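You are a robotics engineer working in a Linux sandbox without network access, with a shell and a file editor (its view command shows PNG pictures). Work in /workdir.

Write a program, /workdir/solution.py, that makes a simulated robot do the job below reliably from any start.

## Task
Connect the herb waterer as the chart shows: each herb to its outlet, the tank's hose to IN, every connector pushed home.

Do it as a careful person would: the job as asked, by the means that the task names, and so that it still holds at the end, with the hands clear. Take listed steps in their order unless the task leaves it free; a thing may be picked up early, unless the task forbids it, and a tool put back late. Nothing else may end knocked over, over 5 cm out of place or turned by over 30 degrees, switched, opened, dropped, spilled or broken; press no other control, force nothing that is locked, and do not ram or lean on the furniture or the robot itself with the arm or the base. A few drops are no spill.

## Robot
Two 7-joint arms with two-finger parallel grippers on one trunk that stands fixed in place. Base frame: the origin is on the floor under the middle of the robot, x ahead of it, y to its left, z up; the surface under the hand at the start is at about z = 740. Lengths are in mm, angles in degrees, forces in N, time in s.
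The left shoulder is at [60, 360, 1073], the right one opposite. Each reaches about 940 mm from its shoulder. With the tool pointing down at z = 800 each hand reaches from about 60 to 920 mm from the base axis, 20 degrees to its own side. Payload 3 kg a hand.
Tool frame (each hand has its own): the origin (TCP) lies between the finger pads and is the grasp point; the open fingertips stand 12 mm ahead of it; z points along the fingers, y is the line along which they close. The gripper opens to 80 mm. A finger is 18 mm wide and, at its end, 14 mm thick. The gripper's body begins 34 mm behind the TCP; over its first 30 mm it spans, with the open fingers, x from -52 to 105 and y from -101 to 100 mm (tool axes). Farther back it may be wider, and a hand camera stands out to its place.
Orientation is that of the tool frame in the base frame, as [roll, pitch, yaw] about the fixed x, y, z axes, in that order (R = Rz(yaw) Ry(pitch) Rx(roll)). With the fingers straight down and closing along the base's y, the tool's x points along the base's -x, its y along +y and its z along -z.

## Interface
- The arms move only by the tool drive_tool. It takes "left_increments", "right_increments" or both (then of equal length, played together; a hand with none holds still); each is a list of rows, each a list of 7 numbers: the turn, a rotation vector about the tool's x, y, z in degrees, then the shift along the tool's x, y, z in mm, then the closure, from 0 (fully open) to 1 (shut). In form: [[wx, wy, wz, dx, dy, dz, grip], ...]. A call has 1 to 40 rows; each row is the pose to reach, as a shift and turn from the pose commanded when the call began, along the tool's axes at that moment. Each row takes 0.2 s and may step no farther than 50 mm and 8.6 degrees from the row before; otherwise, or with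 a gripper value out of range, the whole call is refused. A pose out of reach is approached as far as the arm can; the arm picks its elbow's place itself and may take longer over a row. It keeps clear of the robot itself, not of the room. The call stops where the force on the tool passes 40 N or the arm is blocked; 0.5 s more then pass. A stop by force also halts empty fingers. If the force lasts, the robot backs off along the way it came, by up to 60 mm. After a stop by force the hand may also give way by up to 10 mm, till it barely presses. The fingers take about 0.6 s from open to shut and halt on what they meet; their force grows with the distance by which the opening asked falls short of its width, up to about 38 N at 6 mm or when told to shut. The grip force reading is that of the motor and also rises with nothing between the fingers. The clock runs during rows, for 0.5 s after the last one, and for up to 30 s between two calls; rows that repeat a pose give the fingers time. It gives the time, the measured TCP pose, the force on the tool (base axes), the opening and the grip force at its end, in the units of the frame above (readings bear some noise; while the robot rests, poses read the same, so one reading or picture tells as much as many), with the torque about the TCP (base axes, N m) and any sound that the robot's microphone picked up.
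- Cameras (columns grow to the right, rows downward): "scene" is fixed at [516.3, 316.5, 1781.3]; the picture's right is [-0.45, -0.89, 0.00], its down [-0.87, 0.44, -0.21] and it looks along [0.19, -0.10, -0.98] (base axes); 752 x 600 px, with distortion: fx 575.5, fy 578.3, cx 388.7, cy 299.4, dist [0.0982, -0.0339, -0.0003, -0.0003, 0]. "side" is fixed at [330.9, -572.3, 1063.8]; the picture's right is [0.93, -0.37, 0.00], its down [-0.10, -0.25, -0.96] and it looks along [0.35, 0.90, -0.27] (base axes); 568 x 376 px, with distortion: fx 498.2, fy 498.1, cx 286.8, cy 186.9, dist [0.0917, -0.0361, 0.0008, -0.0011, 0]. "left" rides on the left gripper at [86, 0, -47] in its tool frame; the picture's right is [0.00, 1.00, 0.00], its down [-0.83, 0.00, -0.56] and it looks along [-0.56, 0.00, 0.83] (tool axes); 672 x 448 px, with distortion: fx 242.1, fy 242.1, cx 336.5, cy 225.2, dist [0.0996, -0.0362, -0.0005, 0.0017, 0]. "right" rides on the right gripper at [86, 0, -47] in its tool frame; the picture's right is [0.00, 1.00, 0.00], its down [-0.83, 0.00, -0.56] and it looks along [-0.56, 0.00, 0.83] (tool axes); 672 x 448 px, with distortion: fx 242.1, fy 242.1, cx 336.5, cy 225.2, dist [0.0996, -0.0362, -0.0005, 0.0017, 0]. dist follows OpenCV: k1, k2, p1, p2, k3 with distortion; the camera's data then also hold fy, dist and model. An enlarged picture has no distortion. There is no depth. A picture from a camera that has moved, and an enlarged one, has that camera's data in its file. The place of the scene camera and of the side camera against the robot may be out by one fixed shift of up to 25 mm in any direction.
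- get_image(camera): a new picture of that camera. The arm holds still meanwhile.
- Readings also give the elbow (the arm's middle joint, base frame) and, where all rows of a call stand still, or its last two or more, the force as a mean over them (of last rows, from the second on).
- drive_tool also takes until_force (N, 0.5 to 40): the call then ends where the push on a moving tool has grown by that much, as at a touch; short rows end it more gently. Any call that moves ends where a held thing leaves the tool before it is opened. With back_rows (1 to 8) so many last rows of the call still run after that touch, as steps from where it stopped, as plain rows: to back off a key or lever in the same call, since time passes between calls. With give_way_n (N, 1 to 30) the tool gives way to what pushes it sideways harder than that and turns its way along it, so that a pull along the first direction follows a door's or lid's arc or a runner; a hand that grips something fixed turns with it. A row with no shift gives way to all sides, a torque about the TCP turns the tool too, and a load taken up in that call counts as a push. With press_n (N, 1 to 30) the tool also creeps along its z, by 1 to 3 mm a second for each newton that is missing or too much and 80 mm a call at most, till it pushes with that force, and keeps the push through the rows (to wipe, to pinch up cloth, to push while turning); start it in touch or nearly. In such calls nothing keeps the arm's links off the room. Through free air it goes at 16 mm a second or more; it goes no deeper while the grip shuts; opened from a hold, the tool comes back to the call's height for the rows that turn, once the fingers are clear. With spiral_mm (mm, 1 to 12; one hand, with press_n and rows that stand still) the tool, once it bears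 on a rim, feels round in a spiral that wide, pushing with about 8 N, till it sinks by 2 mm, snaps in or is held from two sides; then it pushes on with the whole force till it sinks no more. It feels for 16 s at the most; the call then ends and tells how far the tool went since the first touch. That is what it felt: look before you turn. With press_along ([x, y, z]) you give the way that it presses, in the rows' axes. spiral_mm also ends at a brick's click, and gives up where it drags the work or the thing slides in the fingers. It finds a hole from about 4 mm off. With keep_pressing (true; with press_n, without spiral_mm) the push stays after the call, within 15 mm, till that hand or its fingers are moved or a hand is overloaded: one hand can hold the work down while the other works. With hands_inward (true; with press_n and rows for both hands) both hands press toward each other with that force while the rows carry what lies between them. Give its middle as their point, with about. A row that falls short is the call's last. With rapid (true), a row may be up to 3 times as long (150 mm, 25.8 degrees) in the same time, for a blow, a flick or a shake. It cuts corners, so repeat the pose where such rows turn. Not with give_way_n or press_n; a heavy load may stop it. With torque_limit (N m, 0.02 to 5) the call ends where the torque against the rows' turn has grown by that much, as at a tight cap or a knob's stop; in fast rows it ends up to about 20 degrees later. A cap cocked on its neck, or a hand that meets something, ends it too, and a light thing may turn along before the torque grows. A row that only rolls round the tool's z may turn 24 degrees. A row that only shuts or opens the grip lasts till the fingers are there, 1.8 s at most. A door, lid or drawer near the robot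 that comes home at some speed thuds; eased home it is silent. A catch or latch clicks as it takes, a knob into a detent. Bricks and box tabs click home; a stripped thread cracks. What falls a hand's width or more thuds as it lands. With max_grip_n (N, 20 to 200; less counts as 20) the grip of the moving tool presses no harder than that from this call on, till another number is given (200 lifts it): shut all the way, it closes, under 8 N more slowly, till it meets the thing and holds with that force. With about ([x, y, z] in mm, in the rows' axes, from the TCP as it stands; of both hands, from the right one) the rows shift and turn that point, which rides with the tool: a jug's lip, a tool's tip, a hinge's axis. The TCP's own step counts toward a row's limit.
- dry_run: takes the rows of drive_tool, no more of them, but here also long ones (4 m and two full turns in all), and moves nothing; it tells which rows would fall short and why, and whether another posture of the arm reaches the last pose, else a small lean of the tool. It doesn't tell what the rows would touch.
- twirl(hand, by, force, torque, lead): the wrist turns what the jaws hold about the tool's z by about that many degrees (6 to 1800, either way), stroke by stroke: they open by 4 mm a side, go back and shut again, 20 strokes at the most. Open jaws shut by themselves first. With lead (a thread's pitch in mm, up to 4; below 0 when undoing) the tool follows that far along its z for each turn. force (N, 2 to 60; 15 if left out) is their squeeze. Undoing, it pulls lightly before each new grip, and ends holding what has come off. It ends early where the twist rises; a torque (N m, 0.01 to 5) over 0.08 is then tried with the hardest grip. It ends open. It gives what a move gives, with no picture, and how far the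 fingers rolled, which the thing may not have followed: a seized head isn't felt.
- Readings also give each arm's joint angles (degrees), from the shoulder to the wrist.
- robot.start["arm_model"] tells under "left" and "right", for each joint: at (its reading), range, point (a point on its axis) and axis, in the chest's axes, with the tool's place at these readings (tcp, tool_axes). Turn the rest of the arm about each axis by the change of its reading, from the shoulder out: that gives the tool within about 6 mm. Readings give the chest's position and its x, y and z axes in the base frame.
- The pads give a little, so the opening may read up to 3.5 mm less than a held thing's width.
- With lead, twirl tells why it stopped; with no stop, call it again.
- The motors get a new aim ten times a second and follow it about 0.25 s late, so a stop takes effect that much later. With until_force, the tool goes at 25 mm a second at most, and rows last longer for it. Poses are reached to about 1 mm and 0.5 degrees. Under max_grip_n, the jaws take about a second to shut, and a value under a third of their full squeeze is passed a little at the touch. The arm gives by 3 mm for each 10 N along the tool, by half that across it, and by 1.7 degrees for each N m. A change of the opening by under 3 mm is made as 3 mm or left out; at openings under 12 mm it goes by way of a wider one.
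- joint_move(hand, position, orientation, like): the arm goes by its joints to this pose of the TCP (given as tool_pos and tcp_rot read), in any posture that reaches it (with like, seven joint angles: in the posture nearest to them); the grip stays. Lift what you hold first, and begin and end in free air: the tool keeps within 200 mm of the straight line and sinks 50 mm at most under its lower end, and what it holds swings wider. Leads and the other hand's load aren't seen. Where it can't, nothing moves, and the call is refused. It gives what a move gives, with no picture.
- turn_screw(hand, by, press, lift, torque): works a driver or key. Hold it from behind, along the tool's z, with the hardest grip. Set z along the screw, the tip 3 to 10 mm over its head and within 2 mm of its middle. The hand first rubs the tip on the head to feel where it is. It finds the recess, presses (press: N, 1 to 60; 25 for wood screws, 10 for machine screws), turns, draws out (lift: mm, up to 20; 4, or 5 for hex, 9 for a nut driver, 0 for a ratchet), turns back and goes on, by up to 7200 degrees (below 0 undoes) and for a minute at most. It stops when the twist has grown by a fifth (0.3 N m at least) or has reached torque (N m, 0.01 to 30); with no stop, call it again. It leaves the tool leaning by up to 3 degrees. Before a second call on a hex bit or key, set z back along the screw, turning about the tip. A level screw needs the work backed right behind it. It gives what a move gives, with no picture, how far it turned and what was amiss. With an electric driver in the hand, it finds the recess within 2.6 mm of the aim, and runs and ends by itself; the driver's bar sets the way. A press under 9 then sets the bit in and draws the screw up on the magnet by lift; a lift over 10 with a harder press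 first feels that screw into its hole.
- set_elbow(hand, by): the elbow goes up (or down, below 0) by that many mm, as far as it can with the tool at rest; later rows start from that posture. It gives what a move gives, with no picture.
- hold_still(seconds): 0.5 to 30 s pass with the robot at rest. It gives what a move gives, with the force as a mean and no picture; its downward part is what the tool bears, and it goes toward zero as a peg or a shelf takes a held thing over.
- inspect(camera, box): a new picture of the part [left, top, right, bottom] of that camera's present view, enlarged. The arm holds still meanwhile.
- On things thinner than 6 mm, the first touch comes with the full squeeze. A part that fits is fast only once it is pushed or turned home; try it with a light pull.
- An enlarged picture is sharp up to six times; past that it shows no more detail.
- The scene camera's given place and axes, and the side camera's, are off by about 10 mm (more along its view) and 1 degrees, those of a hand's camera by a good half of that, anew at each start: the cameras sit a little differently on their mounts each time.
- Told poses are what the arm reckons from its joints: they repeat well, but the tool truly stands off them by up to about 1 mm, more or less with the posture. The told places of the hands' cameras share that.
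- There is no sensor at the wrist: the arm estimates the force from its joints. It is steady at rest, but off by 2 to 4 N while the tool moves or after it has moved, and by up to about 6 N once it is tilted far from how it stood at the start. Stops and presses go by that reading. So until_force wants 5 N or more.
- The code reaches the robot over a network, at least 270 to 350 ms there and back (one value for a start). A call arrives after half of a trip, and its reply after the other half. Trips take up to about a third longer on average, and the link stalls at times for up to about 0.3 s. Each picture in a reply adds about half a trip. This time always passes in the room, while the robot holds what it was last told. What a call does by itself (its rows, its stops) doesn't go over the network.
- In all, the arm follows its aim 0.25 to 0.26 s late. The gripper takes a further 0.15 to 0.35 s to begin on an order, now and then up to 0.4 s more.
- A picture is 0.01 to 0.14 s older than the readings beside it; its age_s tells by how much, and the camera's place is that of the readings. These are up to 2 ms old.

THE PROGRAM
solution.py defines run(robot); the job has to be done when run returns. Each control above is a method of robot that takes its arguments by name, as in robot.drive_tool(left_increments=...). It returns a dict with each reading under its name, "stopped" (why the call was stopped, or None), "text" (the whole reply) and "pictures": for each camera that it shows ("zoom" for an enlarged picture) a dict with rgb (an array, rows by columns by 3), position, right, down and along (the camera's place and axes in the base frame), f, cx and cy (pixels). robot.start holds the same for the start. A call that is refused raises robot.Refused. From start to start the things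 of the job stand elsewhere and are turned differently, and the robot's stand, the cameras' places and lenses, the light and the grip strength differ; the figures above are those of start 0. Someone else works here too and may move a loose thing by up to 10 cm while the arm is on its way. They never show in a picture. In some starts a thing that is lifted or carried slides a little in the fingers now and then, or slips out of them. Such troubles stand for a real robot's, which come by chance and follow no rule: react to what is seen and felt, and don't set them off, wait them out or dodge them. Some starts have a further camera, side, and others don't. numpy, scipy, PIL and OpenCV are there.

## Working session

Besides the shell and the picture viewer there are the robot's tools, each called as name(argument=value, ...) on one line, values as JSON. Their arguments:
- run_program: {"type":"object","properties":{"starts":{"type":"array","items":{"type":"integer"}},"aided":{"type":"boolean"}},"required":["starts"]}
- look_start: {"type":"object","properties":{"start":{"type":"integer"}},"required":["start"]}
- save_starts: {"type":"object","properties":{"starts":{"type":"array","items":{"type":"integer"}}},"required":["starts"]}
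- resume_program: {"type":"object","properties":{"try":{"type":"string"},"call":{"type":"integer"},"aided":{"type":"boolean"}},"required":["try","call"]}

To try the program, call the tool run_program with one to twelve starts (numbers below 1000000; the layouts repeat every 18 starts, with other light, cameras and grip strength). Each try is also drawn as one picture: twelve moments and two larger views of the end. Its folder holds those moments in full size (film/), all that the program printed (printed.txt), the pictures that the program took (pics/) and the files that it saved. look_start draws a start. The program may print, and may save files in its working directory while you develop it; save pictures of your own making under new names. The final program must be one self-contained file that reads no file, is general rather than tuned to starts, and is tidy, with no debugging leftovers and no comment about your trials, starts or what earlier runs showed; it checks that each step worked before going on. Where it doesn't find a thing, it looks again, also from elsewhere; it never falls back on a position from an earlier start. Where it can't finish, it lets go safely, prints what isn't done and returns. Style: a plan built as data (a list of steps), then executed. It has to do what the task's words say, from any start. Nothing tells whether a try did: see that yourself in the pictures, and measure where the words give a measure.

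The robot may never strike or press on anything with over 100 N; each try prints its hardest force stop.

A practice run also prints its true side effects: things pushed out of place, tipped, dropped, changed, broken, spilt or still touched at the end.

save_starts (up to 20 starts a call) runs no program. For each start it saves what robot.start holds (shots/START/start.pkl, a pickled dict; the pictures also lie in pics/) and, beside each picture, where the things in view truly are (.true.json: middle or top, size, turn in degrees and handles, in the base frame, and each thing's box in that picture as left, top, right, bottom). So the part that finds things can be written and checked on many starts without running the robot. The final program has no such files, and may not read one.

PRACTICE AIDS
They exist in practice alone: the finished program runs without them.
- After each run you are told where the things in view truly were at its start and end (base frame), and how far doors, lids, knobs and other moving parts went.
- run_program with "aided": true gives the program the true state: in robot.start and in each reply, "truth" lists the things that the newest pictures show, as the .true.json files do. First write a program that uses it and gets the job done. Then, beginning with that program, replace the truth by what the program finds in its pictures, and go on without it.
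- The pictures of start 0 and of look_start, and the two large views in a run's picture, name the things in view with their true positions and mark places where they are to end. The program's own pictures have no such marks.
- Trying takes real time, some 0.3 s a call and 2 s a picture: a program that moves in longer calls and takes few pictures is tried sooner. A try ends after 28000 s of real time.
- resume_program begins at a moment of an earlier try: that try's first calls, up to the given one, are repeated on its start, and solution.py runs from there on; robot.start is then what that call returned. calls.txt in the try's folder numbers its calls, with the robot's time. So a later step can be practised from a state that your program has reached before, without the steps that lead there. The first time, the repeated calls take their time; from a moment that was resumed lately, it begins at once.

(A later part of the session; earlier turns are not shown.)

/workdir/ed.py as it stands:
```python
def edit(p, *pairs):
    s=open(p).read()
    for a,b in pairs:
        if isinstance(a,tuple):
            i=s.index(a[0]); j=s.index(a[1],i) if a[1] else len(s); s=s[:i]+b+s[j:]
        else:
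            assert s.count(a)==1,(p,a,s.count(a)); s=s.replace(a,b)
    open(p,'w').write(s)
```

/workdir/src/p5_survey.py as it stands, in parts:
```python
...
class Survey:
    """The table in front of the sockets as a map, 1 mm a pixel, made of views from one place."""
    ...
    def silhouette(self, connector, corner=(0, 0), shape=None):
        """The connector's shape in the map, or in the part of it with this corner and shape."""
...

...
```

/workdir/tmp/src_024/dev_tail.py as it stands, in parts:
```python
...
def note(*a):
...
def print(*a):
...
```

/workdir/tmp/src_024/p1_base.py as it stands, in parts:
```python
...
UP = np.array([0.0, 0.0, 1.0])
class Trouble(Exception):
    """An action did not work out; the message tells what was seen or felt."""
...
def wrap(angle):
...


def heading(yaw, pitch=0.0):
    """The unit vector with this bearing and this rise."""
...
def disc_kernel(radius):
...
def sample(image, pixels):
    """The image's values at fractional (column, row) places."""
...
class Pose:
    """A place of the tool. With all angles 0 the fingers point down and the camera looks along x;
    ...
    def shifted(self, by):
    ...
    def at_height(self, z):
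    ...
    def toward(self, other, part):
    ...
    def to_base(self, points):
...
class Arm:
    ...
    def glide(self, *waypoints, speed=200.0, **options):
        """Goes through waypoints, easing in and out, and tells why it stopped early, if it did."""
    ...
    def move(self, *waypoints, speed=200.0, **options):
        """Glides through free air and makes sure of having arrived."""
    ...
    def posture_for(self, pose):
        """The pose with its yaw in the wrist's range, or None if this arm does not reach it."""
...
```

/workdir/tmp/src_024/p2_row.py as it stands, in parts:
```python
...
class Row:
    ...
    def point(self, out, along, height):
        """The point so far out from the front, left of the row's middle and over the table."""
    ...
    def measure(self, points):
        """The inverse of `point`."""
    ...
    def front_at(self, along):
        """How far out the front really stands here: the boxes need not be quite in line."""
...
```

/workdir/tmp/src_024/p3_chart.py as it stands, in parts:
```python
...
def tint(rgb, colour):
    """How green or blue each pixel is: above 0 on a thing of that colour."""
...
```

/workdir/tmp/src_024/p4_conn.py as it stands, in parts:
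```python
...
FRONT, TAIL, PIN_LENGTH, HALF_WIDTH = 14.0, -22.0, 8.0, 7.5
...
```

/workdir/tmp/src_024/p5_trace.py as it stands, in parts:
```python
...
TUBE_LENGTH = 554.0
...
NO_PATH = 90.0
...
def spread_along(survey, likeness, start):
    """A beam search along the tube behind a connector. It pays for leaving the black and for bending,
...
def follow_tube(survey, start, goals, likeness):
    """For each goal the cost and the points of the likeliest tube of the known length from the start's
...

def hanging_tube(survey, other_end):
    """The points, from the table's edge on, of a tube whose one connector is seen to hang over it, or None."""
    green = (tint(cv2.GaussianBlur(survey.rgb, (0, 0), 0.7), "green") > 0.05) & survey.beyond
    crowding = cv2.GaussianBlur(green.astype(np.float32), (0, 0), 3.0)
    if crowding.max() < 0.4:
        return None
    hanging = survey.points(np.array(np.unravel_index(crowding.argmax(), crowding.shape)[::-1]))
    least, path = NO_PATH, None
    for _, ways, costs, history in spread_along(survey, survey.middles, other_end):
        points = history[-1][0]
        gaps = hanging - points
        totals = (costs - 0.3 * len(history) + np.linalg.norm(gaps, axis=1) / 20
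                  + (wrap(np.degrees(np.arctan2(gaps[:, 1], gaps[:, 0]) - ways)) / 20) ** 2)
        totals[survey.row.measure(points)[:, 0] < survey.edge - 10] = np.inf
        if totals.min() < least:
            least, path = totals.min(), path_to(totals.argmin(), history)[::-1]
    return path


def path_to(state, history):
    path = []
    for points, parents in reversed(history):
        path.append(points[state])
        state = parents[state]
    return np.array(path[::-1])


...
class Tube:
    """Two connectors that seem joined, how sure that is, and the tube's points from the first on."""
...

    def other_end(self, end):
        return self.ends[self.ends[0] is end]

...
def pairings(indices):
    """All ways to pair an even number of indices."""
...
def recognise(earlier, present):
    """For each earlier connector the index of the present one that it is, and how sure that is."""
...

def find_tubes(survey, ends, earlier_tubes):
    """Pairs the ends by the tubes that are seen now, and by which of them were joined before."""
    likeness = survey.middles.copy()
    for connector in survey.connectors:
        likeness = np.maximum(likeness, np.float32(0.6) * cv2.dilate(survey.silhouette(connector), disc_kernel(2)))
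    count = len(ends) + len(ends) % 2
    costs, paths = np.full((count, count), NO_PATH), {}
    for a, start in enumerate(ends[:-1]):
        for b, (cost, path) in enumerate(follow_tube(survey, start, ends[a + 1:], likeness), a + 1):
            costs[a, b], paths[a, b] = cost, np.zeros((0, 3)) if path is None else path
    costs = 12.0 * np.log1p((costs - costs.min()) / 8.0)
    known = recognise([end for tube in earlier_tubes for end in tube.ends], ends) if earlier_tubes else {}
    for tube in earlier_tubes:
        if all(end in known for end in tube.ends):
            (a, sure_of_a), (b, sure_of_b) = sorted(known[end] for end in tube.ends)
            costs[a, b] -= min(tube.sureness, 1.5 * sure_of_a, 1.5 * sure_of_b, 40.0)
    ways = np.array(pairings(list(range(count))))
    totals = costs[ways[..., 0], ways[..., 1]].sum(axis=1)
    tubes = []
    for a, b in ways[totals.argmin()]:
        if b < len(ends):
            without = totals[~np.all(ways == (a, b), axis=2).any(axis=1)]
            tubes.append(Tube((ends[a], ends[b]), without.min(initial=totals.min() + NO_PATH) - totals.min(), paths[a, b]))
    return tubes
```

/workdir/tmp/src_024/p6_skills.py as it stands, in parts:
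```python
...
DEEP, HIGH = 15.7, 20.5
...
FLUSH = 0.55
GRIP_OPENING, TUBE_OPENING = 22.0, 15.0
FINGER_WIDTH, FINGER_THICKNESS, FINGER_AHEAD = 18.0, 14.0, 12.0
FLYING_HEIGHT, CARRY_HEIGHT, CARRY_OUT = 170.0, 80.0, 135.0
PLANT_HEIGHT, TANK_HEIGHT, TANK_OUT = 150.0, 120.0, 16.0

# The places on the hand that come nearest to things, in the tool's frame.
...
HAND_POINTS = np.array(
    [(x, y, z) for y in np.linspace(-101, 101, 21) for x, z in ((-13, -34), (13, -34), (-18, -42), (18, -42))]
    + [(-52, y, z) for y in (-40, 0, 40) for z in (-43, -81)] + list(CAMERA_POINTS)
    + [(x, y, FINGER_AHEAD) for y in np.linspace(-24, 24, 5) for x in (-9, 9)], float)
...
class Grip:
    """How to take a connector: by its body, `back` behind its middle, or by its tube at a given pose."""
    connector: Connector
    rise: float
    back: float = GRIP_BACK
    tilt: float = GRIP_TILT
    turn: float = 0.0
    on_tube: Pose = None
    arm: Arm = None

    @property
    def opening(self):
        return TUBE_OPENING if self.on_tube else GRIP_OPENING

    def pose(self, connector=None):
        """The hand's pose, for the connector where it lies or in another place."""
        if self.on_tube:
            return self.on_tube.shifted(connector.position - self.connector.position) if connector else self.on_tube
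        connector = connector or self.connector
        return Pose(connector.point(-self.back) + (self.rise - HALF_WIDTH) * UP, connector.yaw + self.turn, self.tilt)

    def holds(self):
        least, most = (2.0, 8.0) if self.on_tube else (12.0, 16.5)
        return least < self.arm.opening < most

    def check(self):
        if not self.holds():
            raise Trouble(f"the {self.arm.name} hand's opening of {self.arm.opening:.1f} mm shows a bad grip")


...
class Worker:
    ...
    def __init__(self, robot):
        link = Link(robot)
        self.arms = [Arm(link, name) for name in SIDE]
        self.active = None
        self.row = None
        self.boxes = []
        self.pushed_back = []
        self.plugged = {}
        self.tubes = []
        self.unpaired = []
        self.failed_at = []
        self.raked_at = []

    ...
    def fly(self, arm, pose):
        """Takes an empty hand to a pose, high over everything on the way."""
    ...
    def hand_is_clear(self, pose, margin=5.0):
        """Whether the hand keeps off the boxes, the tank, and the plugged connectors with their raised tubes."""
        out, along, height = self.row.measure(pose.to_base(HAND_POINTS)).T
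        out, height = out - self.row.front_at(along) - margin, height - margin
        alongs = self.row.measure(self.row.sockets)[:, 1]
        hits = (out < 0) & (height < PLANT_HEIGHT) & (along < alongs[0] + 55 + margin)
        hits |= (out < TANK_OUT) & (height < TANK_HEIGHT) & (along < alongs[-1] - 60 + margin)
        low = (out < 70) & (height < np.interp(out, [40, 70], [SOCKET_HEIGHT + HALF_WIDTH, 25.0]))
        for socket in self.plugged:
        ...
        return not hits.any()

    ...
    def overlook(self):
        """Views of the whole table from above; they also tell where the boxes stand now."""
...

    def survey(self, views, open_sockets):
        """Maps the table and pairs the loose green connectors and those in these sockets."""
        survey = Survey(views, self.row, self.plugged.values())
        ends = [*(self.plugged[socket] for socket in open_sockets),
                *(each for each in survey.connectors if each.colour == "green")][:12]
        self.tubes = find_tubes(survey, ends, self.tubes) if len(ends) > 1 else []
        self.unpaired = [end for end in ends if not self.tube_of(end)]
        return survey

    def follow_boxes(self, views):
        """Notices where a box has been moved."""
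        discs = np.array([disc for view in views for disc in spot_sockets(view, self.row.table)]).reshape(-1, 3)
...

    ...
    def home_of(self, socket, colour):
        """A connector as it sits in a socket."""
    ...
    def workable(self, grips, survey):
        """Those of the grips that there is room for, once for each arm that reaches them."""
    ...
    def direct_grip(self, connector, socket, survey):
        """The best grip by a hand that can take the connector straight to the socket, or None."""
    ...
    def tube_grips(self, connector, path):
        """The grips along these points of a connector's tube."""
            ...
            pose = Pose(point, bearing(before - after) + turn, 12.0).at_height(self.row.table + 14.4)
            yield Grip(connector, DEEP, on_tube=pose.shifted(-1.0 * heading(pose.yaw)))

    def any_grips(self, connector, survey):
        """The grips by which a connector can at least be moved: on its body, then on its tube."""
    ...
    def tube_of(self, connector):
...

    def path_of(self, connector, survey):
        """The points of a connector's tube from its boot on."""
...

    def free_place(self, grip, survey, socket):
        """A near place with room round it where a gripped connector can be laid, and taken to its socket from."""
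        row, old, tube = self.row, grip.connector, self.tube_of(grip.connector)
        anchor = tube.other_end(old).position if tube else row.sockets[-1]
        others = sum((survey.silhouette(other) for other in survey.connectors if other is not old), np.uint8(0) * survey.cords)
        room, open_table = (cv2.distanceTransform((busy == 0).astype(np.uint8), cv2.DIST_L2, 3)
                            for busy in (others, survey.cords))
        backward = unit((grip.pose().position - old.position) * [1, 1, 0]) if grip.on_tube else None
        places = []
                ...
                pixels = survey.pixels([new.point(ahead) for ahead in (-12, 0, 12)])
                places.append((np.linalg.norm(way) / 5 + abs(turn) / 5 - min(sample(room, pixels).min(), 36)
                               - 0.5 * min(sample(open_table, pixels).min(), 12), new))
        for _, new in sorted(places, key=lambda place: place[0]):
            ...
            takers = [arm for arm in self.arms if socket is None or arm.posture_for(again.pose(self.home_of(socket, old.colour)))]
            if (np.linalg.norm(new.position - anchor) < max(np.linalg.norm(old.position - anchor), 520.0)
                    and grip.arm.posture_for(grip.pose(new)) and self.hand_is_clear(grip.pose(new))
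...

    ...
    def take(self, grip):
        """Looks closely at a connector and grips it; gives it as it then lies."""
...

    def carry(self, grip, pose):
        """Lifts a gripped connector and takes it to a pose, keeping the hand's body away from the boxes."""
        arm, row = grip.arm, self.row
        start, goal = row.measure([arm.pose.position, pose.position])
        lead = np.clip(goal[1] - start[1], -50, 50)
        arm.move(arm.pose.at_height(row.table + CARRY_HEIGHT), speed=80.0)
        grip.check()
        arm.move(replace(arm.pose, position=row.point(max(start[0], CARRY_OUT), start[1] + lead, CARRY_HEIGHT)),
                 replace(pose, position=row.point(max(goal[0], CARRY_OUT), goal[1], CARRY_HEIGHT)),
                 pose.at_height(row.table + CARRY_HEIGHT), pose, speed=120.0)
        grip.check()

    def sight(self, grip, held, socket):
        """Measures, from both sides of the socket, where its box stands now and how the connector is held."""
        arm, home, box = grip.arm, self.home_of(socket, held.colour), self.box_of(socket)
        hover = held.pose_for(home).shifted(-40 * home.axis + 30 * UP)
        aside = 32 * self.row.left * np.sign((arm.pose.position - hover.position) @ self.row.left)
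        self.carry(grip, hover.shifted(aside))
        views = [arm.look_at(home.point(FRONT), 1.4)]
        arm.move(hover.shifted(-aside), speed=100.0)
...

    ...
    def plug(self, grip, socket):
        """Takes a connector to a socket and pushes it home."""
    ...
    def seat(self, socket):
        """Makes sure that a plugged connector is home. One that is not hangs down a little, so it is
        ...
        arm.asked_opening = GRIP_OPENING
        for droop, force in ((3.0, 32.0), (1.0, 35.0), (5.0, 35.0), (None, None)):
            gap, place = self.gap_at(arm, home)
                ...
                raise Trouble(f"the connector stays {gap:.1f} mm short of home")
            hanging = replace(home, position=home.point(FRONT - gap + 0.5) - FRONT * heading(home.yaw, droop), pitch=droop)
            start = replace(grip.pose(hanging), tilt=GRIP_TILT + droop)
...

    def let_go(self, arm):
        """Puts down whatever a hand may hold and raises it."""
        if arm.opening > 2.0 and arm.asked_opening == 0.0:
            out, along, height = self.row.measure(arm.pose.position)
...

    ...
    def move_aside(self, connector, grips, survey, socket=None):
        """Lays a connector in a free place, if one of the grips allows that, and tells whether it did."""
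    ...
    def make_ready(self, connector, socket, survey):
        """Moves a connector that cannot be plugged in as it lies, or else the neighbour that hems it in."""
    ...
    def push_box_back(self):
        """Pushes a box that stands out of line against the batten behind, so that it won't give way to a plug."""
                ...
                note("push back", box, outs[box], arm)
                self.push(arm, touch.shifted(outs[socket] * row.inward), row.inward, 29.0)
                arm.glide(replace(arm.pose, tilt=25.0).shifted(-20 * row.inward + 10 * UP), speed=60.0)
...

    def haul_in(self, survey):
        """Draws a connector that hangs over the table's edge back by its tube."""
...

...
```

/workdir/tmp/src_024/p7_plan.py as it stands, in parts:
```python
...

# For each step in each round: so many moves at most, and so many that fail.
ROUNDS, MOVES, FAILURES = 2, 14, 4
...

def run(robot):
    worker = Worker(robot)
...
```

View /workdir/tmp/a.png

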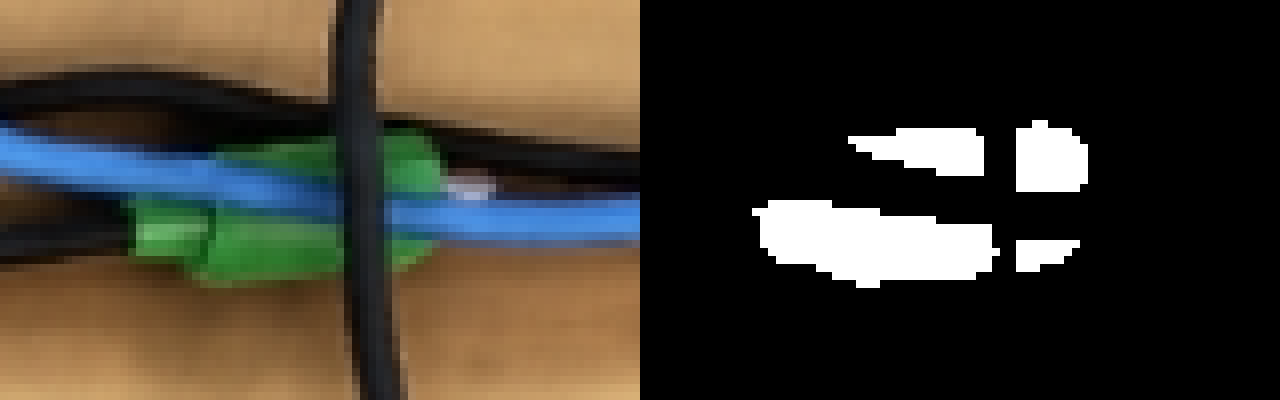

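```bash
cd /workdir && python - <<'EOF'
from ed import edit
edit('src/p5_trace.py',
(("def hanging_tube(","def path_to("),'''def hanging_tube(survey, other_ends):
    """The points, from the table's edge on, of the tube that joins one of these ends to a connector
    that is seen to hang over the edge, or None."""
    green = (tint(cv2.GaussianBlur(survey.rgb, (0, 0), 0.7), "green") > 0.05) & survey.beyond
    crowding = cv2.GaussianBlur(green.astype(np.float32), (0, 0), 3.0)
    if crowding.max() < 0.4:
        return None
    hanging = survey.points(np.array(np.unravel_index(crowding.argmax(), crowding.shape)[::-1]))
    least, path = NO_PATH, None
    for end in other_ends:
        for _, ways, costs, history in spread_along(survey, survey.middles, end):
            points = history[-1][0]
            gaps = hanging - points
            totals = (costs - 0.15 * len(history) + np.linalg.norm(gaps, axis=1) / 20
                      + (wrap(np.degrees(np.arctan2(gaps[:, 1], gaps[:, 0]) - ways)) / 40) ** 2)
            totals[survey.row.measure(points)[:, 0] < survey.edge - 5] = np.inf
            if totals.min() < least:
                least, path = totals.min(), path_to(totals.argmin(), history)[::-1]
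    return None if path is None else path[survey.row.measure(path)[:, 0] < survey.edge]


def reach_of(row, one, other, length=TUBE_LENGTH):
    """How far out from the front a tube reaches that bows outward between two points."""
    (out, along, _), (other_out, other_along, _) = row.measure([one, other])
    chord = max(np.hypot(out - other_out, along - other_along), 1.0)
    bulge = 0.43 * np.sqrt(max(length ** 2 - chord ** 2, 0.0)) * abs(along - other_along) / chord
    parts = np.linspace(0, 1, 21)
    return np.max(out + (other_out - out) * parts + 4 * bulge * parts * (1 - parts))


'''),
('''    def other_end(self, end):''','''    @property
    def points(self):
        return np.vstack([self.ends[0].position, self.path, self.ends[1].position])

    def other_end(self, end):'''),
(("def find_tubes(",None),'''def find_tubes(survey, ends, expected, earlier_tubes):
    """Pairs the ends by the tubes that are seen now, and by which of them were joined before. Where
    fewer ends are seen than expected, stand-ins take the places of the missing ones."""
    likeness = survey.middles.copy()
    for connector in survey.connectors:
        likeness = np.maximum(likeness, np.float32(0.6) * cv2.dilate(survey.silhouette(connector), disc_kernel(2)))
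    seen, count = len(ends), max(expected, len(ends) + len(ends) % 2)
    costs, paths = np.full((count, count), NO_PATH), {}
    for a, start in enumerate(ends[:-1]):
        for b, (cost, path) in enumerate(follow_tube(survey, start, ends[a + 1:], likeness), a + 1):
            costs[a, b], paths[a, b] = cost, np.zeros((0, 3)) if path is None else path
    costs = 12.0 * np.log1p((costs - min(costs.min(), 35.0)) / 8.0)
    costs[:seen, seen:], costs[seen:] = 8.0, 0.0
    known = recognise([end for tube in earlier_tubes for end in tube.ends], ends) if earlier_tubes and ends else {}
    for tube in earlier_tubes:
        found = sorted(known[end] for end in tube.ends if end in known)
        if found:
            partner = found[1][0] if len(found) == 2 else slice(seen, None)
            costs[found[0][0], partner] -= min(tube.sureness, 20.0 * len(found), *(1.5 * sure for _, sure in found))
    ways = np.array(pairings(list(range(count))))
    totals = costs[ways[..., 0], ways[..., 1]].sum(axis=1)
    tubes = []
    for a, b in ways[totals.argmin()]:
        if b < seen:
            without = totals[~np.all(ways == (a, b), axis=2).any(axis=1)]
            tubes.append(Tube((ends[a], ends[b]), without.min(initial=totals.min() + NO_PATH) - totals.min(), paths[a, b]))
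    return tubes
'''))

edit('src/p6_skills.py',
("GRIP_OPENING, TUBE_OPENING = 22.0, 15.0\n","GRIP_OPENING, TUBE_OPENINGS = 22.0, (28.0, 15.0)\n"),
("PLANT_HEIGHT, TANK_HEIGHT, TANK_OUT = 150.0, 120.0, 16.0\n","PLANT_HEIGHT, TANK_HEIGHT, TANK_WIDTH = 150.0, 130.0, 105.0\n# How far the tank may stand out and leave the hand room at the socket beside it.\nTANK_LEEWAY = 22.0\n"),
('''    on_tube: Pose = None
    arm: Arm = None

    @property
    def opening(self):
        return TUBE_OPENING if self.on_tube else GRIP_OPENING
''','''    on_tube: Pose = None
    opening: float = GRIP_OPENING
    arm: Arm = None
'''),
("        self.pushed_back = []\n","        self.tank = np.zeros((0, 2))\n        self.pushed_back = []\n"),
('''        out, along, height = self.row.measure(pose.to_base(HAND_POINTS)).T
        out, height = out - self.row.front_at(along) - margin, height - margin
        alongs = self.row.measure(self.row.sockets)[:, 1]
        hits = (out < 0) & (height < PLANT_HEIGHT) & (along < alongs[0] + 55 + margin)
        hits |= (out < TANK_OUT) & (height < TANK_HEIGHT) & (along < alongs[-1] - 60 + margin)
''','''        out, along, height = (self.row.measure(pose.to_base(HAND_POINTS)) - [margin, 0.0, margin]).T
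        tank_out, tank_left = self.tank.max(axis=0, initial=-np.inf)
        hits = (out < tank_out) & (height < TANK_HEIGHT) & (along < tank_left + 5 + margin)
        out, alongs = out - self.row.front_at(along), self.row.measure(self.row.sockets)[:, 1]
        hits |= (out < 0) & (height < PLANT_HEIGHT) & (along < alongs[0] + 55 + margin)
'''),
(("    def survey(self, views","    def follow_boxes"),'''    def survey(self, views, open_sockets):
        """Maps the table and pairs the ends of the tubes that are meant for these sockets."""
        survey = Survey(views, self.row, self.plugged.values())
        ends = [*(self.plugged[socket] for socket in open_sockets if socket in self.plugged),
                *(each for each in survey.connectors if each.colour == "green")][:len(open_sockets) + 2]
        self.tank = survey.tank
        self.tubes = find_tubes(survey, ends, len(open_sockets), self.tubes) if open_sockets else []
        self.unpaired = [end for end in ends if not self.tube_of(end)]
        return survey

'''),
('''            yield Grip(connector, DEEP, on_tube=pose.shifted(-1.0 * heading(pose.yaw)))
''','''            for opening in TUBE_OPENINGS:
                yield Grip(connector, DEEP, on_tube=pose.shifted(-1.0 * heading(pose.yaw)), opening=opening)
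'''),
('''    def path_of(self, connector, survey):''','''    def loose_tubes(self, survey):
        return [tube for tube in self.tubes if all(end in survey.connectors for end in tube.ends)]

    def path_of(self, connector, survey):'''),
(("    def free_place(","        others = sum("),'''    def free_place(self, grip, survey, socket):
        """A near place with room round it where a gripped connector can be laid, and taken to its socket
        from, without pulling at a plug or bowing its tube over the table's edge."""
        row, old, tube = self.row, grip.connector, self.tube_of(grip.connector)
        anchor = tube.other_end(old).point(TAIL) if tube else row.sockets[-1]
        longest = max(np.linalg.norm(old.point(TAIL) - anchor),
                      TUBE_LENGTH + (70 if tube in self.loose_tubes(survey) else -70))
'''),
('''                places.append((np.linalg.norm(way) / 5 + abs(turn) / 5 - min(sample(room, pixels).min(), 36)
''','''                reach = reach_of(row, anchor, new.point(TAIL), TUBE_LENGTH + 10) if tube else 0.0
                places.append((np.linalg.norm(way) / 5 + abs(turn) / 5 + 0.7 * max(reach - survey.edge + 45, 0)
                               - min(sample(room, pixels).min(), 36)
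'''),
("np.linalg.norm(new.position - anchor) < max(np.linalg.norm(old.position - anchor), 520.0)","np.linalg.norm(new.point(TAIL) - anchor) < longest"),
(("    def carry(","    def sight("),'''    def carry(self, grip, pose):
        """Lifts a gripped connector and takes it to a pose, as near the boxes as the hand's body allows,
        so that its tube bows out no farther than it must."""
        arm, row = grip.arm, self.row
        start, goal = row.measure([arm.pose.position, pose.position])
        lead = np.clip(goal[1] - start[1], -50, 50) * (1.0 if start[0] < CARRY_OUT + 25 else 0.3)
        arm.move(arm.pose.at_height(row.table + CARRY_HEIGHT), speed=80.0)
        grip.check()
        for out, detour in product(np.arange(CARRY_OUT, CARRY_OUT + 80, 15), (0, 1)):
            way = [replace(arm.pose, position=row.point(out, start[1] + lead, CARRY_HEIGHT)),
                   *[replace(pose, position=row.point(out, goal[1], CARRY_HEIGHT))] * detour,
                   pose.at_height(row.table + CARRY_HEIGHT)]
            if all(self.hand_is_clear(a.toward(b, part), 8.0) for a, b in zip(way, way[1:]) for part in np.arange(0, 0.9, 0.1)):
                break
        note("carry", out, detour)
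        arm.move(*way, pose, speed=120.0)
        grip.check()

'''),
("for droop, force in ((3.0, 32.0), (1.0, 35.0), (5.0, 35.0), (None, None)):","for more_droop, force in ((0.0, 33.0), (1.0, 36.0), (-1.5, 38.0), (2.0, 38.0), (None, None)):"),
("            hanging = replace(home,","            droop = more_droop + (np.clip(4.3 * gap, 3.0, 6.0) if gap < 3.0 else 3.0)\n            hanging = replace(home,"),
("        if arm.opening > 2.0 and arm.asked_opening == 0.0:","        if 2.0 < arm.opening < 17.0 and arm.asked_opening == 0.0:"),
("row.inward, 29.0)","row.inward, 33.0)"),
(("    def haul_in(",None),'''    def push_tank_back(self, survey):
        """Pushes the tank back, once and not far, if it leaves the hand no room at the socket beside it."""
        row, arm = self.row, self.arms[1]
        outs, alongs = survey.tank.T
        left = alongs.max(initial=-np.inf)
        excess = outs[alongs > left - 40].max(initial=0.0) - row.front_at(left) - TANK_LEEWAY
        if excess <= 0 or "tank" in self.pushed_back or len(row.sockets) - 1 in self.plugged:
            return False
        self.pushed_back.append("tank")
        touch = Pose(row.point(outs[alongs > left - 70].max() + 15, left - TANK_WIDTH / 2, 45), row.yaw, 39.0)
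        arm.asked_opening = 0.0
        self.fly(arm, replace(touch, tilt=20.0).shifted(-40 * row.inward + 50 * UP))
        arm.move(touch.shifted(-12 * row.inward), speed=60.0)
        arm.glide(touch.shifted(min(excess + 6, 42) * row.inward), speed=20.0, until_force=25.0)
        note("tank", excess, arm)
        arm.glide(replace(arm.pose, tilt=25.0).shifted(-40 * row.inward + 20 * UP), speed=60.0)
        return True

    def haul_in(self, survey):
        """Draws in a tube whose connector hangs over the table's edge, by swinging it round its other end."""
        row, path = self.row, hanging_tube(survey, self.unpaired)
        for grip in self.workable(self.tube_grips(None, path[:-16]), survey) if path is not None else ():
            start, pivot = grip.arm.posture_for(grip.pose()).at_height(row.table + 35), path[-10]
            for turn in sorted(range(-100, 101, 10), key=abs):
                arc = [replace(start, yaw=start.yaw + angle, position=pivot + Rotation.from_euler(
                    "z", angle, degrees=True).apply(start.position - pivot)) for angle in np.linspace(0, turn, 5)]
                out, along, _ = row.measure(arc[-1].position)
                ends_as = grip.arm.posture_for(arc[-1])
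                if out < CARRY_OUT and abs(along) < 430 and ends_as and abs(ends_as.yaw - arc[-1].yaw) < 1 and self.hand_is_clear(arc[-1]):
                    note("haul", grip.arm.name, row.measure([pivot, start.position, arc[-1].position]).ravel(), start.yaw, turn)
                    self.take(grip)
                    grip.arm.glide(*arc, speed=70.0, until_force=None) if False else grip.arm.glide(*arc, speed=70.0)
                    note("hauled", grip.arm)
                    self.let_go(grip.arm)
                    return True
        return False

    def clear_edge(self, survey, chosen):
        """Draws in a loose tube whose middle is over the table's edge, or an end that the tube with the
        chosen connector could sweep off."""
        for tube in self.loose_tubes(survey):
            overhangs = self.row.measure(tube.points)[:, 0].max() > survey.edge - 3
            for end in sorted(tube.ends, key=lambda end: abs(self.row.measure(end.position)[1])):
                if overhangs or (chosen not in tube.ends and self.row.measure(end.position)[0] > survey.edge - 25):
                    if self.move_aside(end, (grip for grip in self.any_grips(end, survey) if not grip.on_tube), survey):
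                        return True
        return False
'''),
("grip.arm.glide(*arc, speed=70.0, until_force=None) if False else grip.arm.glide(*arc, speed=70.0)","grip.arm.glide(*arc, speed=70.0)"))

edit('src/p7_plan.py',
(("# For each step in each round","def run("),'''# In each round a step gets so many moves, and so many that fail; the job gets so many failures in all.
ROUNDS, MOVES, FAILURES, ALL_FAILURES = 2, 16, 4, 14


@dataclass(eq=False)
class Step:
    """One connection: the sockets that the ends of one tube, or the hose's one end, go into."""
    name: str
    colour: str
    sockets: tuple
    moves: int = 0
    failures: int = 0

    def is_plugged(self, worker):
        return all(socket in worker.plugged for socket in self.sockets)

    def boots(self, worker):
        return [worker.home_of(socket, self.colour).point(TAIL) for socket in self.sockets]


def make_plan(row, pairs, inlet):
    """The hose comes first; then the tubes, those whose loops reach farthest out before the others."""
    pots = sorted(pot for pot, _ in pairs)
    outlets = sorted(outlet for _, outlet in pairs)
    plan = [Step("the tank's hose to IN", "blue", (inlet,))]
    for pot, outlet in sorted(pairs, key=lambda pair: np.linalg.norm(row.sockets[pair[0]] - row.sockets[pair[1]])):
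        plan.append(Step(f"pot {pots.index(pot) + 1} to outlet {outlets.index(outlet) + 1} (from the left)",
                         "green", tuple(sorted((pot, outlet)))))
    return plan


def sweeps_others(worker, survey, step, tube):
    """Whether this tube's loop, made for this step, could push another loose tube over the table's edge."""
    row, boots = worker.row, step.boots(worker)
    if reach_of(row, *boots) < survey.edge - 40:
        return False
    left, right = row.measure(boots)[:, 1]
    own = row.measure(tube.points)
    own = own[np.argsort(own[:, 1])]
    for other in worker.loose_tubes(survey):
        out, along, _ = row.measure(other.points).T
        outside = out > np.interp(along, own[:, 1], own[:, 0]) - 10
        if other is not tube and np.any(outside & (along < left + 100) & (along > right - 100)):
            return True
    return False


def choose_beginning(worker, survey, steps):
    """The step to begin, the end of a loose tube to begin it with, and its socket. The widest loop is
    best made of the outermost tube; if another is in its way, a narrower loop takes that one first."""
    row = worker.row
    tubes = sorted(worker.loose_tubes(survey), key=lambda tube: -row.measure(tube.points)[:, 0].mean())
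    if not tubes:
        raise Trouble("no loose tube is in sight")
    reaches = {step: reach_of(row, *step.boots(worker)) for step in steps}
    choices = []
    for step, (rank, tube) in product(steps, enumerate(tubes)):
        narrower = max(reaches.values()) - reaches[step]
        ends = sorted(tube.ends, key=lambda end: -end.position @ row.left)
        unready = [worker.direct_grip(end, socket, survey) is None for end, socket in zip(ends, step.sockets)]
        drawback = (200 * sweeps_others(worker, survey, step, tube) + narrower + 35 * abs(rank - (narrower > 20))
                    + 10 * sum(unready) + 2 * max(15 - tube.sureness, 0))
        for end, socket, boot, hindered in zip(ends, step.sockets, step.boots(worker), unready):
            lying = tube.other_end(end).point(TAIL)
            overhang = max(reach_of(row, boot, lying, TUBE_LENGTH - 40) - survey.edge + 15, 0)
            upset = 0.2 * abs(np.linalg.norm(lying - boot) - (TUBE_LENGTH - 50))
            choices.append((drawback + 3 * overhang + upset + 15 * hindered, step, end, socket))
    return min(choices, key=lambda choice: choice[0])[1:]


def next_move(worker, survey, steps):
    """The step to go on with, its connector and its socket: a step that is begun comes first."""
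    step = steps[0]
    done = [worker.plugged[socket] for socket in step.sockets if socket in worker.plugged]
    if step.colour == "blue":
        choices = [each for each in survey.connectors if each.colour == "blue"]
    elif done:
        choices = [tube.other_end(done[0]) for tube in worker.tubes if done[0] in tube.ends]
    else:
        return choose_beginning(worker, survey, steps)
    if not choices or choices[0] not in survey.connectors:
        raise Trouble("the connector is not in sight")
    return step, choices[0], next(socket for socket in step.sockets if socket not in worker.plugged)


def look_round(worker, plan):
    """Surveys the table; gives None instead if something had to be put right first."""
    views = worker.overlook()
    if worker.push_box_back():
        return None
    survey = worker.survey(views, [socket for step in plan if step.colour == "green" and not step.is_plugged(worker)
                                   for socket in step.sockets])
    return None if worker.push_tank_back(survey) or worker.haul_in(survey) else survey


def advance(worker, survey, connector, socket):
    """Plugs a connector in and sees that it is home, or else makes that possible and safe."""
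    if connector.colour == "green" and worker.clear_edge(survey, connector):
        return
    grip, tube = worker.direct_grip(connector, socket, survey), worker.tube_of(connector)
    if grip is None:
        worker.make_ready(connector, socket, survey)
        return
    home = worker.plug(grip, socket)
    if tube:
        tube.ends = tuple(home if end is connector else end for end in tube.ends)
    worker.seat(socket)


def connect(worker, plan):
    """Works on the steps until they are plugged or given up, and tells how many moves failed."""
    def pending():
        steps = [step for step in plan if not step.is_plugged(worker) and step.moves < MOVES and step.failures < FAILURES]
        return sorted(steps, key=lambda step: step.colour == "green" and not set(step.sockets) & set(worker.plugged))

    while pending() and sum(step.failures for step in plan) < ALL_FAILURES:
        step = pending()[0]
        try:
            survey = look_round(worker, plan)
            if survey:
                step, connector, socket = next_move(worker, survey, pending())
                note("MOVE", step.name[:17], socket, worker.row.measure(connector.position), round(connector.yaw), [round(t.sureness) for t in worker.tubes], len(survey.connectors), survey.edge)
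                advance(worker, survey, connector, socket)
        except Trouble as trouble:
            print(f"{step.name}: {trouble}")
            step.failures += 1
            worker.let_go(worker.active)
        step.moves += 1
        if step.is_plugged(worker):
            ends = {worker.plugged[socket] for socket in step.sockets}
            worker.tubes = [tube for tube in worker.tubes if not ends & set(tube.ends)]


def is_home(worker, step):
    """Checks a step's connectors, and pushes one again that has come loose."""
    try:
        for socket in step.sockets:
            if socket in worker.plugged:
                worker.seat(socket)
    except Trouble as trouble:
        print(f"{step.name}: {trouble}")
        worker.let_go(worker.active)
        return False
    return step.is_plugged(worker)


def execute(worker, plan):
    """Makes the connections and then checks every one; gives the steps that are not done."""
    for _ in range(ROUNDS):
        connect(worker, plan)
        left_over = [step for step in plan if not is_home(worker, step)]
        if not left_over or sum(step.failures for step in plan) >= ALL_FAILURES:
            break
        plan = [replace(step, moves=0, failures=0) for step in plan]
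    return left_over


'''),
('''    """Works on the steps until they are plugged or given up, and tells how many moves failed."""''','''    """Works on the steps until they are plugged or given up."""'''))
EOF
sh build.sh; python names.py | grep -v "unused local"
```

```text
unused top ['time']
unused methods []
unknown attrs []
unused attrs []
longest line 256
```

```bash
cd /workdir && wc -l src/*.py && cat build.sh && ls runs keep tmp | head -80
```

```text
   21 src/dev_head.py
   84 src/dev_tail.py
  346 src/p1_base.py
  171 src/p2_row.py
   96 src/p3_chart.py
  145 src/p4_conn.py
  114 src/p5_survey.py
  181 src/p5_trace.py
  621 src/p6_skills.py
  172 src/p7_plan.py
 1951 total
cd /workdir; cat src/p*.py src/dev_tail.py > solution.py; python -c "import ast;ast.parse(open('solution.py').read())"; python -m pyflakes solution.py 2>/dev/null
keep:
023_start2
024_start114
024_start116
024_start119

runs:
002_start0
003_start0
004_start0
005_start0
006_start12
006_start9
007_start12
008_start0
009_start0
010_start0
011_start0
012_start0
013_start0
014_start0
015_start0
016_start0
017_start0
018_start0
019_start1
019_start2
020_start1
021_start1
021_start2
021_start4
022_start2
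023_start2
024_start114
024_start116
024_start119

tmp:
a.png
b.png
oldgap.py
scene0.png
scene1.png
scene2.png
side.png
src_021
src_024
```

```bash
cd /workdir && cat src/p7_plan.py
```

```text
# -------------------------------------------------------------------- plan

# In each round a step gets so many moves, and so many that fail; the job gets so many failures in all.
ROUNDS, MOVES, FAILURES, ALL_FAILURES = 2, 16, 4, 14


@dataclass(eq=False)
class Step:
    """One connection: the sockets that the ends of one tube, or the hose's one end, go into."""
    name: str
    colour: str
    sockets: tuple
    moves: int = 0
    failures: int = 0

    def is_plugged(self, worker):
        return all(socket in worker.plugged for socket in self.sockets)

    def boots(self, worker):
        return [worker.home_of(socket, self.colour).point(TAIL) for socket in self.sockets]


def make_plan(row, pairs, inlet):
    """The hose comes first; then the tubes, those whose loops reach farthest out before the others."""
    pots = sorted(pot for pot, _ in pairs)
    outlets = sorted(outlet for _, outlet in pairs)
    plan = [Step("the tank's hose to IN", "blue", (inlet,))]
    for pot, outlet in sorted(pairs, key=lambda pair: np.linalg.norm(row.sockets[pair[0]] - row.sockets[pair[1]])):
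        plan.append(Step(f"pot {pots.index(pot) + 1} to outlet {outlets.index(outlet) + 1} (from the left)",
                         "green", tuple(sorted((pot, outlet)))))
    return plan


def sweeps_others(worker, survey, step, tube):
    """Whether this tube's loop, made for this step, could push another loose tube over the table's edge."""
    row, boots = worker.row, step.boots(worker)
    if reach_of(row, *boots) < survey.edge - 40:
        return False
    left, right = row.measure(boots)[:, 1]
    own = row.measure(tube.points)
    own = own[np.argsort(own[:, 1])]
    for other in worker.loose_tubes(survey):
        out, along, _ = row.measure(other.points).T
        outside = out > np.interp(along, own[:, 1], own[:, 0]) - 10
        if other is not tube and np.any(outside & (along < left + 100) & (along > right - 100)):
            return True
    return False


def choose_beginning(worker, survey, steps):
    """The step to begin, the end of a loose tube to begin it with, and its socket. The widest loop is
    best made of the outermost tube; if another is in its way, a narrower loop takes that one first."""
    row = worker.row
    tubes = sorted(worker.loose_tubes(survey), key=lambda tube: -row.measure(tube.points)[:, 0].mean())
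    if not tubes:
        raise Trouble("no loose tube is in sight")
    reaches = {step: reach_of(row, *step.boots(worker)) for step in steps}
    choices = []
    for step, (rank, tube) in product(steps, enumerate(tubes)):
        narrower = max(reaches.values()) - reaches[step]
        ends = sorted(tube.ends, key=lambda end: -end.position @ row.left)
        unready = [worker.direct_grip(end, socket, survey) is None for end, socket in zip(ends, step.sockets)]
        drawback = (200 * sweeps_others(worker, survey, step, tube) + narrower + 35 * abs(rank - (narrower > 20))
                    + 10 * sum(unready) + 2 * max(15 - tube.sureness, 0))
        for end, socket, boot, hindered in zip(ends, step.sockets, step.boots(worker), unready):
            lying = tube.other_end(end).point(TAIL)
            overhang = max(reach_of(row, boot, lying, TUBE_LENGTH - 40) - survey.edge + 15, 0)
            upset = 0.2 * abs(np.linalg.norm(lying - boot) - (TUBE_LENGTH - 50))
            choices.append((drawback + 3 * overhang + upset + 15 * hindered, step, end, socket))
    return min(choices, key=lambda choice: choice[0])[1:]


def next_move(worker, survey, steps):
    """The step to go on with, its connector and its socket: a step that is begun comes first."""
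    step = steps[0]
    done = [worker.plugged[socket] for socket in step.sockets if socket in worker.plugged]
    if step.colour == "blue":
        choices = [each for each in survey.connectors if each.colour == "blue"]
    elif done:
        choices = [tube.other_end(done[0]) for tube in worker.tubes if done[0] in tube.ends]
    else:
        return choose_beginning(worker, survey, steps)
    if not choices or choices[0] not in survey.connectors:
        raise Trouble("the connector is not in sight")
    return step, choices[0], next(socket for socket in step.sockets if socket not in worker.plugged)


def look_round(worker, plan):
    """Surveys the table; gives None instead if something had to be put right first."""
    views = worker.overlook()
    if worker.push_box_back():
        return None
    survey = worker.survey(views, [socket for step in plan if step.colour == "green" and not step.is_plugged(worker)
                                   for socket in step.sockets])
    return None if worker.push_tank_back(survey) or worker.haul_in(survey) else survey


def advance(worker, survey, connector, socket):
    """Plugs a connector in and sees that it is home, or else makes that possible and safe."""
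    if connector.colour == "green" and worker.clear_edge(survey, connector):
        return
    grip, tube = worker.direct_grip(connector, socket, survey), worker.tube_of(connector)
    if grip is None:
        worker.make_ready(connector, socket, survey)
        return
    home = worker.plug(grip, socket)
    if tube:
        tube.ends = tuple(home if end is connector else end for end in tube.ends)
    worker.seat(socket)


def connect(worker, plan):
    """Works on the steps until they are plugged or given up."""
    def pending():
        steps = [step for step in plan if not step.is_plugged(worker) and step.moves < MOVES and step.failures < FAILURES]
        return sorted(steps, key=lambda step: step.colour == "green" and not set(step.sockets) & set(worker.plugged))

    while pending() and sum(step.failures for step in plan) < ALL_FAILURES:
        step = pending()[0]
        try:
            survey = look_round(worker, plan)
            if survey:
                step, connector, socket = next_move(worker, survey, pending())
                note("MOVE", step.name[:17], socket, worker.row.measure(connector.position), round(connector.yaw), [round(t.sureness) for t in worker.tubes], len(survey.connectors), survey.edge)
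                advance(worker, survey, connector, socket)
        except Trouble as trouble:
            print(f"{step.name}: {trouble}")
            step.failures += 1
            worker.let_go(worker.active)
        step.moves += 1
        if step.is_plugged(worker):
            ends = {worker.plugged[socket] for socket in step.sockets}
            worker.tubes = [tube for tube in worker.tubes if not ends & set(tube.ends)]


def is_home(worker, step):
    """Checks a step's connectors, and pushes one again that has come loose."""
    try:
        for socket in step.sockets:
            if socket in worker.plugged:
                worker.seat(socket)
    except Trouble as trouble:
        print(f"{step.name}: {trouble}")
        worker.let_go(worker.active)
        return False
    return step.is_plugged(worker)


def execute(worker, plan):
    """Makes the connections and then checks every one; gives the steps that are not done."""
    for _ in range(ROUNDS):
        connect(worker, plan)
        left_over = [step for step in plan if not is_home(worker, step)]
        if not left_over or sum(step.failures for step in plan) >= ALL_FAILURES:
            break
        plan = [replace(step, moves=0, failures=0) for step in plan]
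    return left_over


def run(robot):
    worker = Worker(robot)
    try:
        worker.find_sockets()
        pairs, inlet = worker.read_chart()
        left_over = execute(worker, make_plan(worker.row, pairs, inlet))
        print("Not done: " + "; ".join(step.name for step in left_over) if left_over else "All connectors are home.")
    except Trouble as trouble:
        print(f"Not done: {trouble}")
    for arm in worker.arms:
        worker.park(arm)
```

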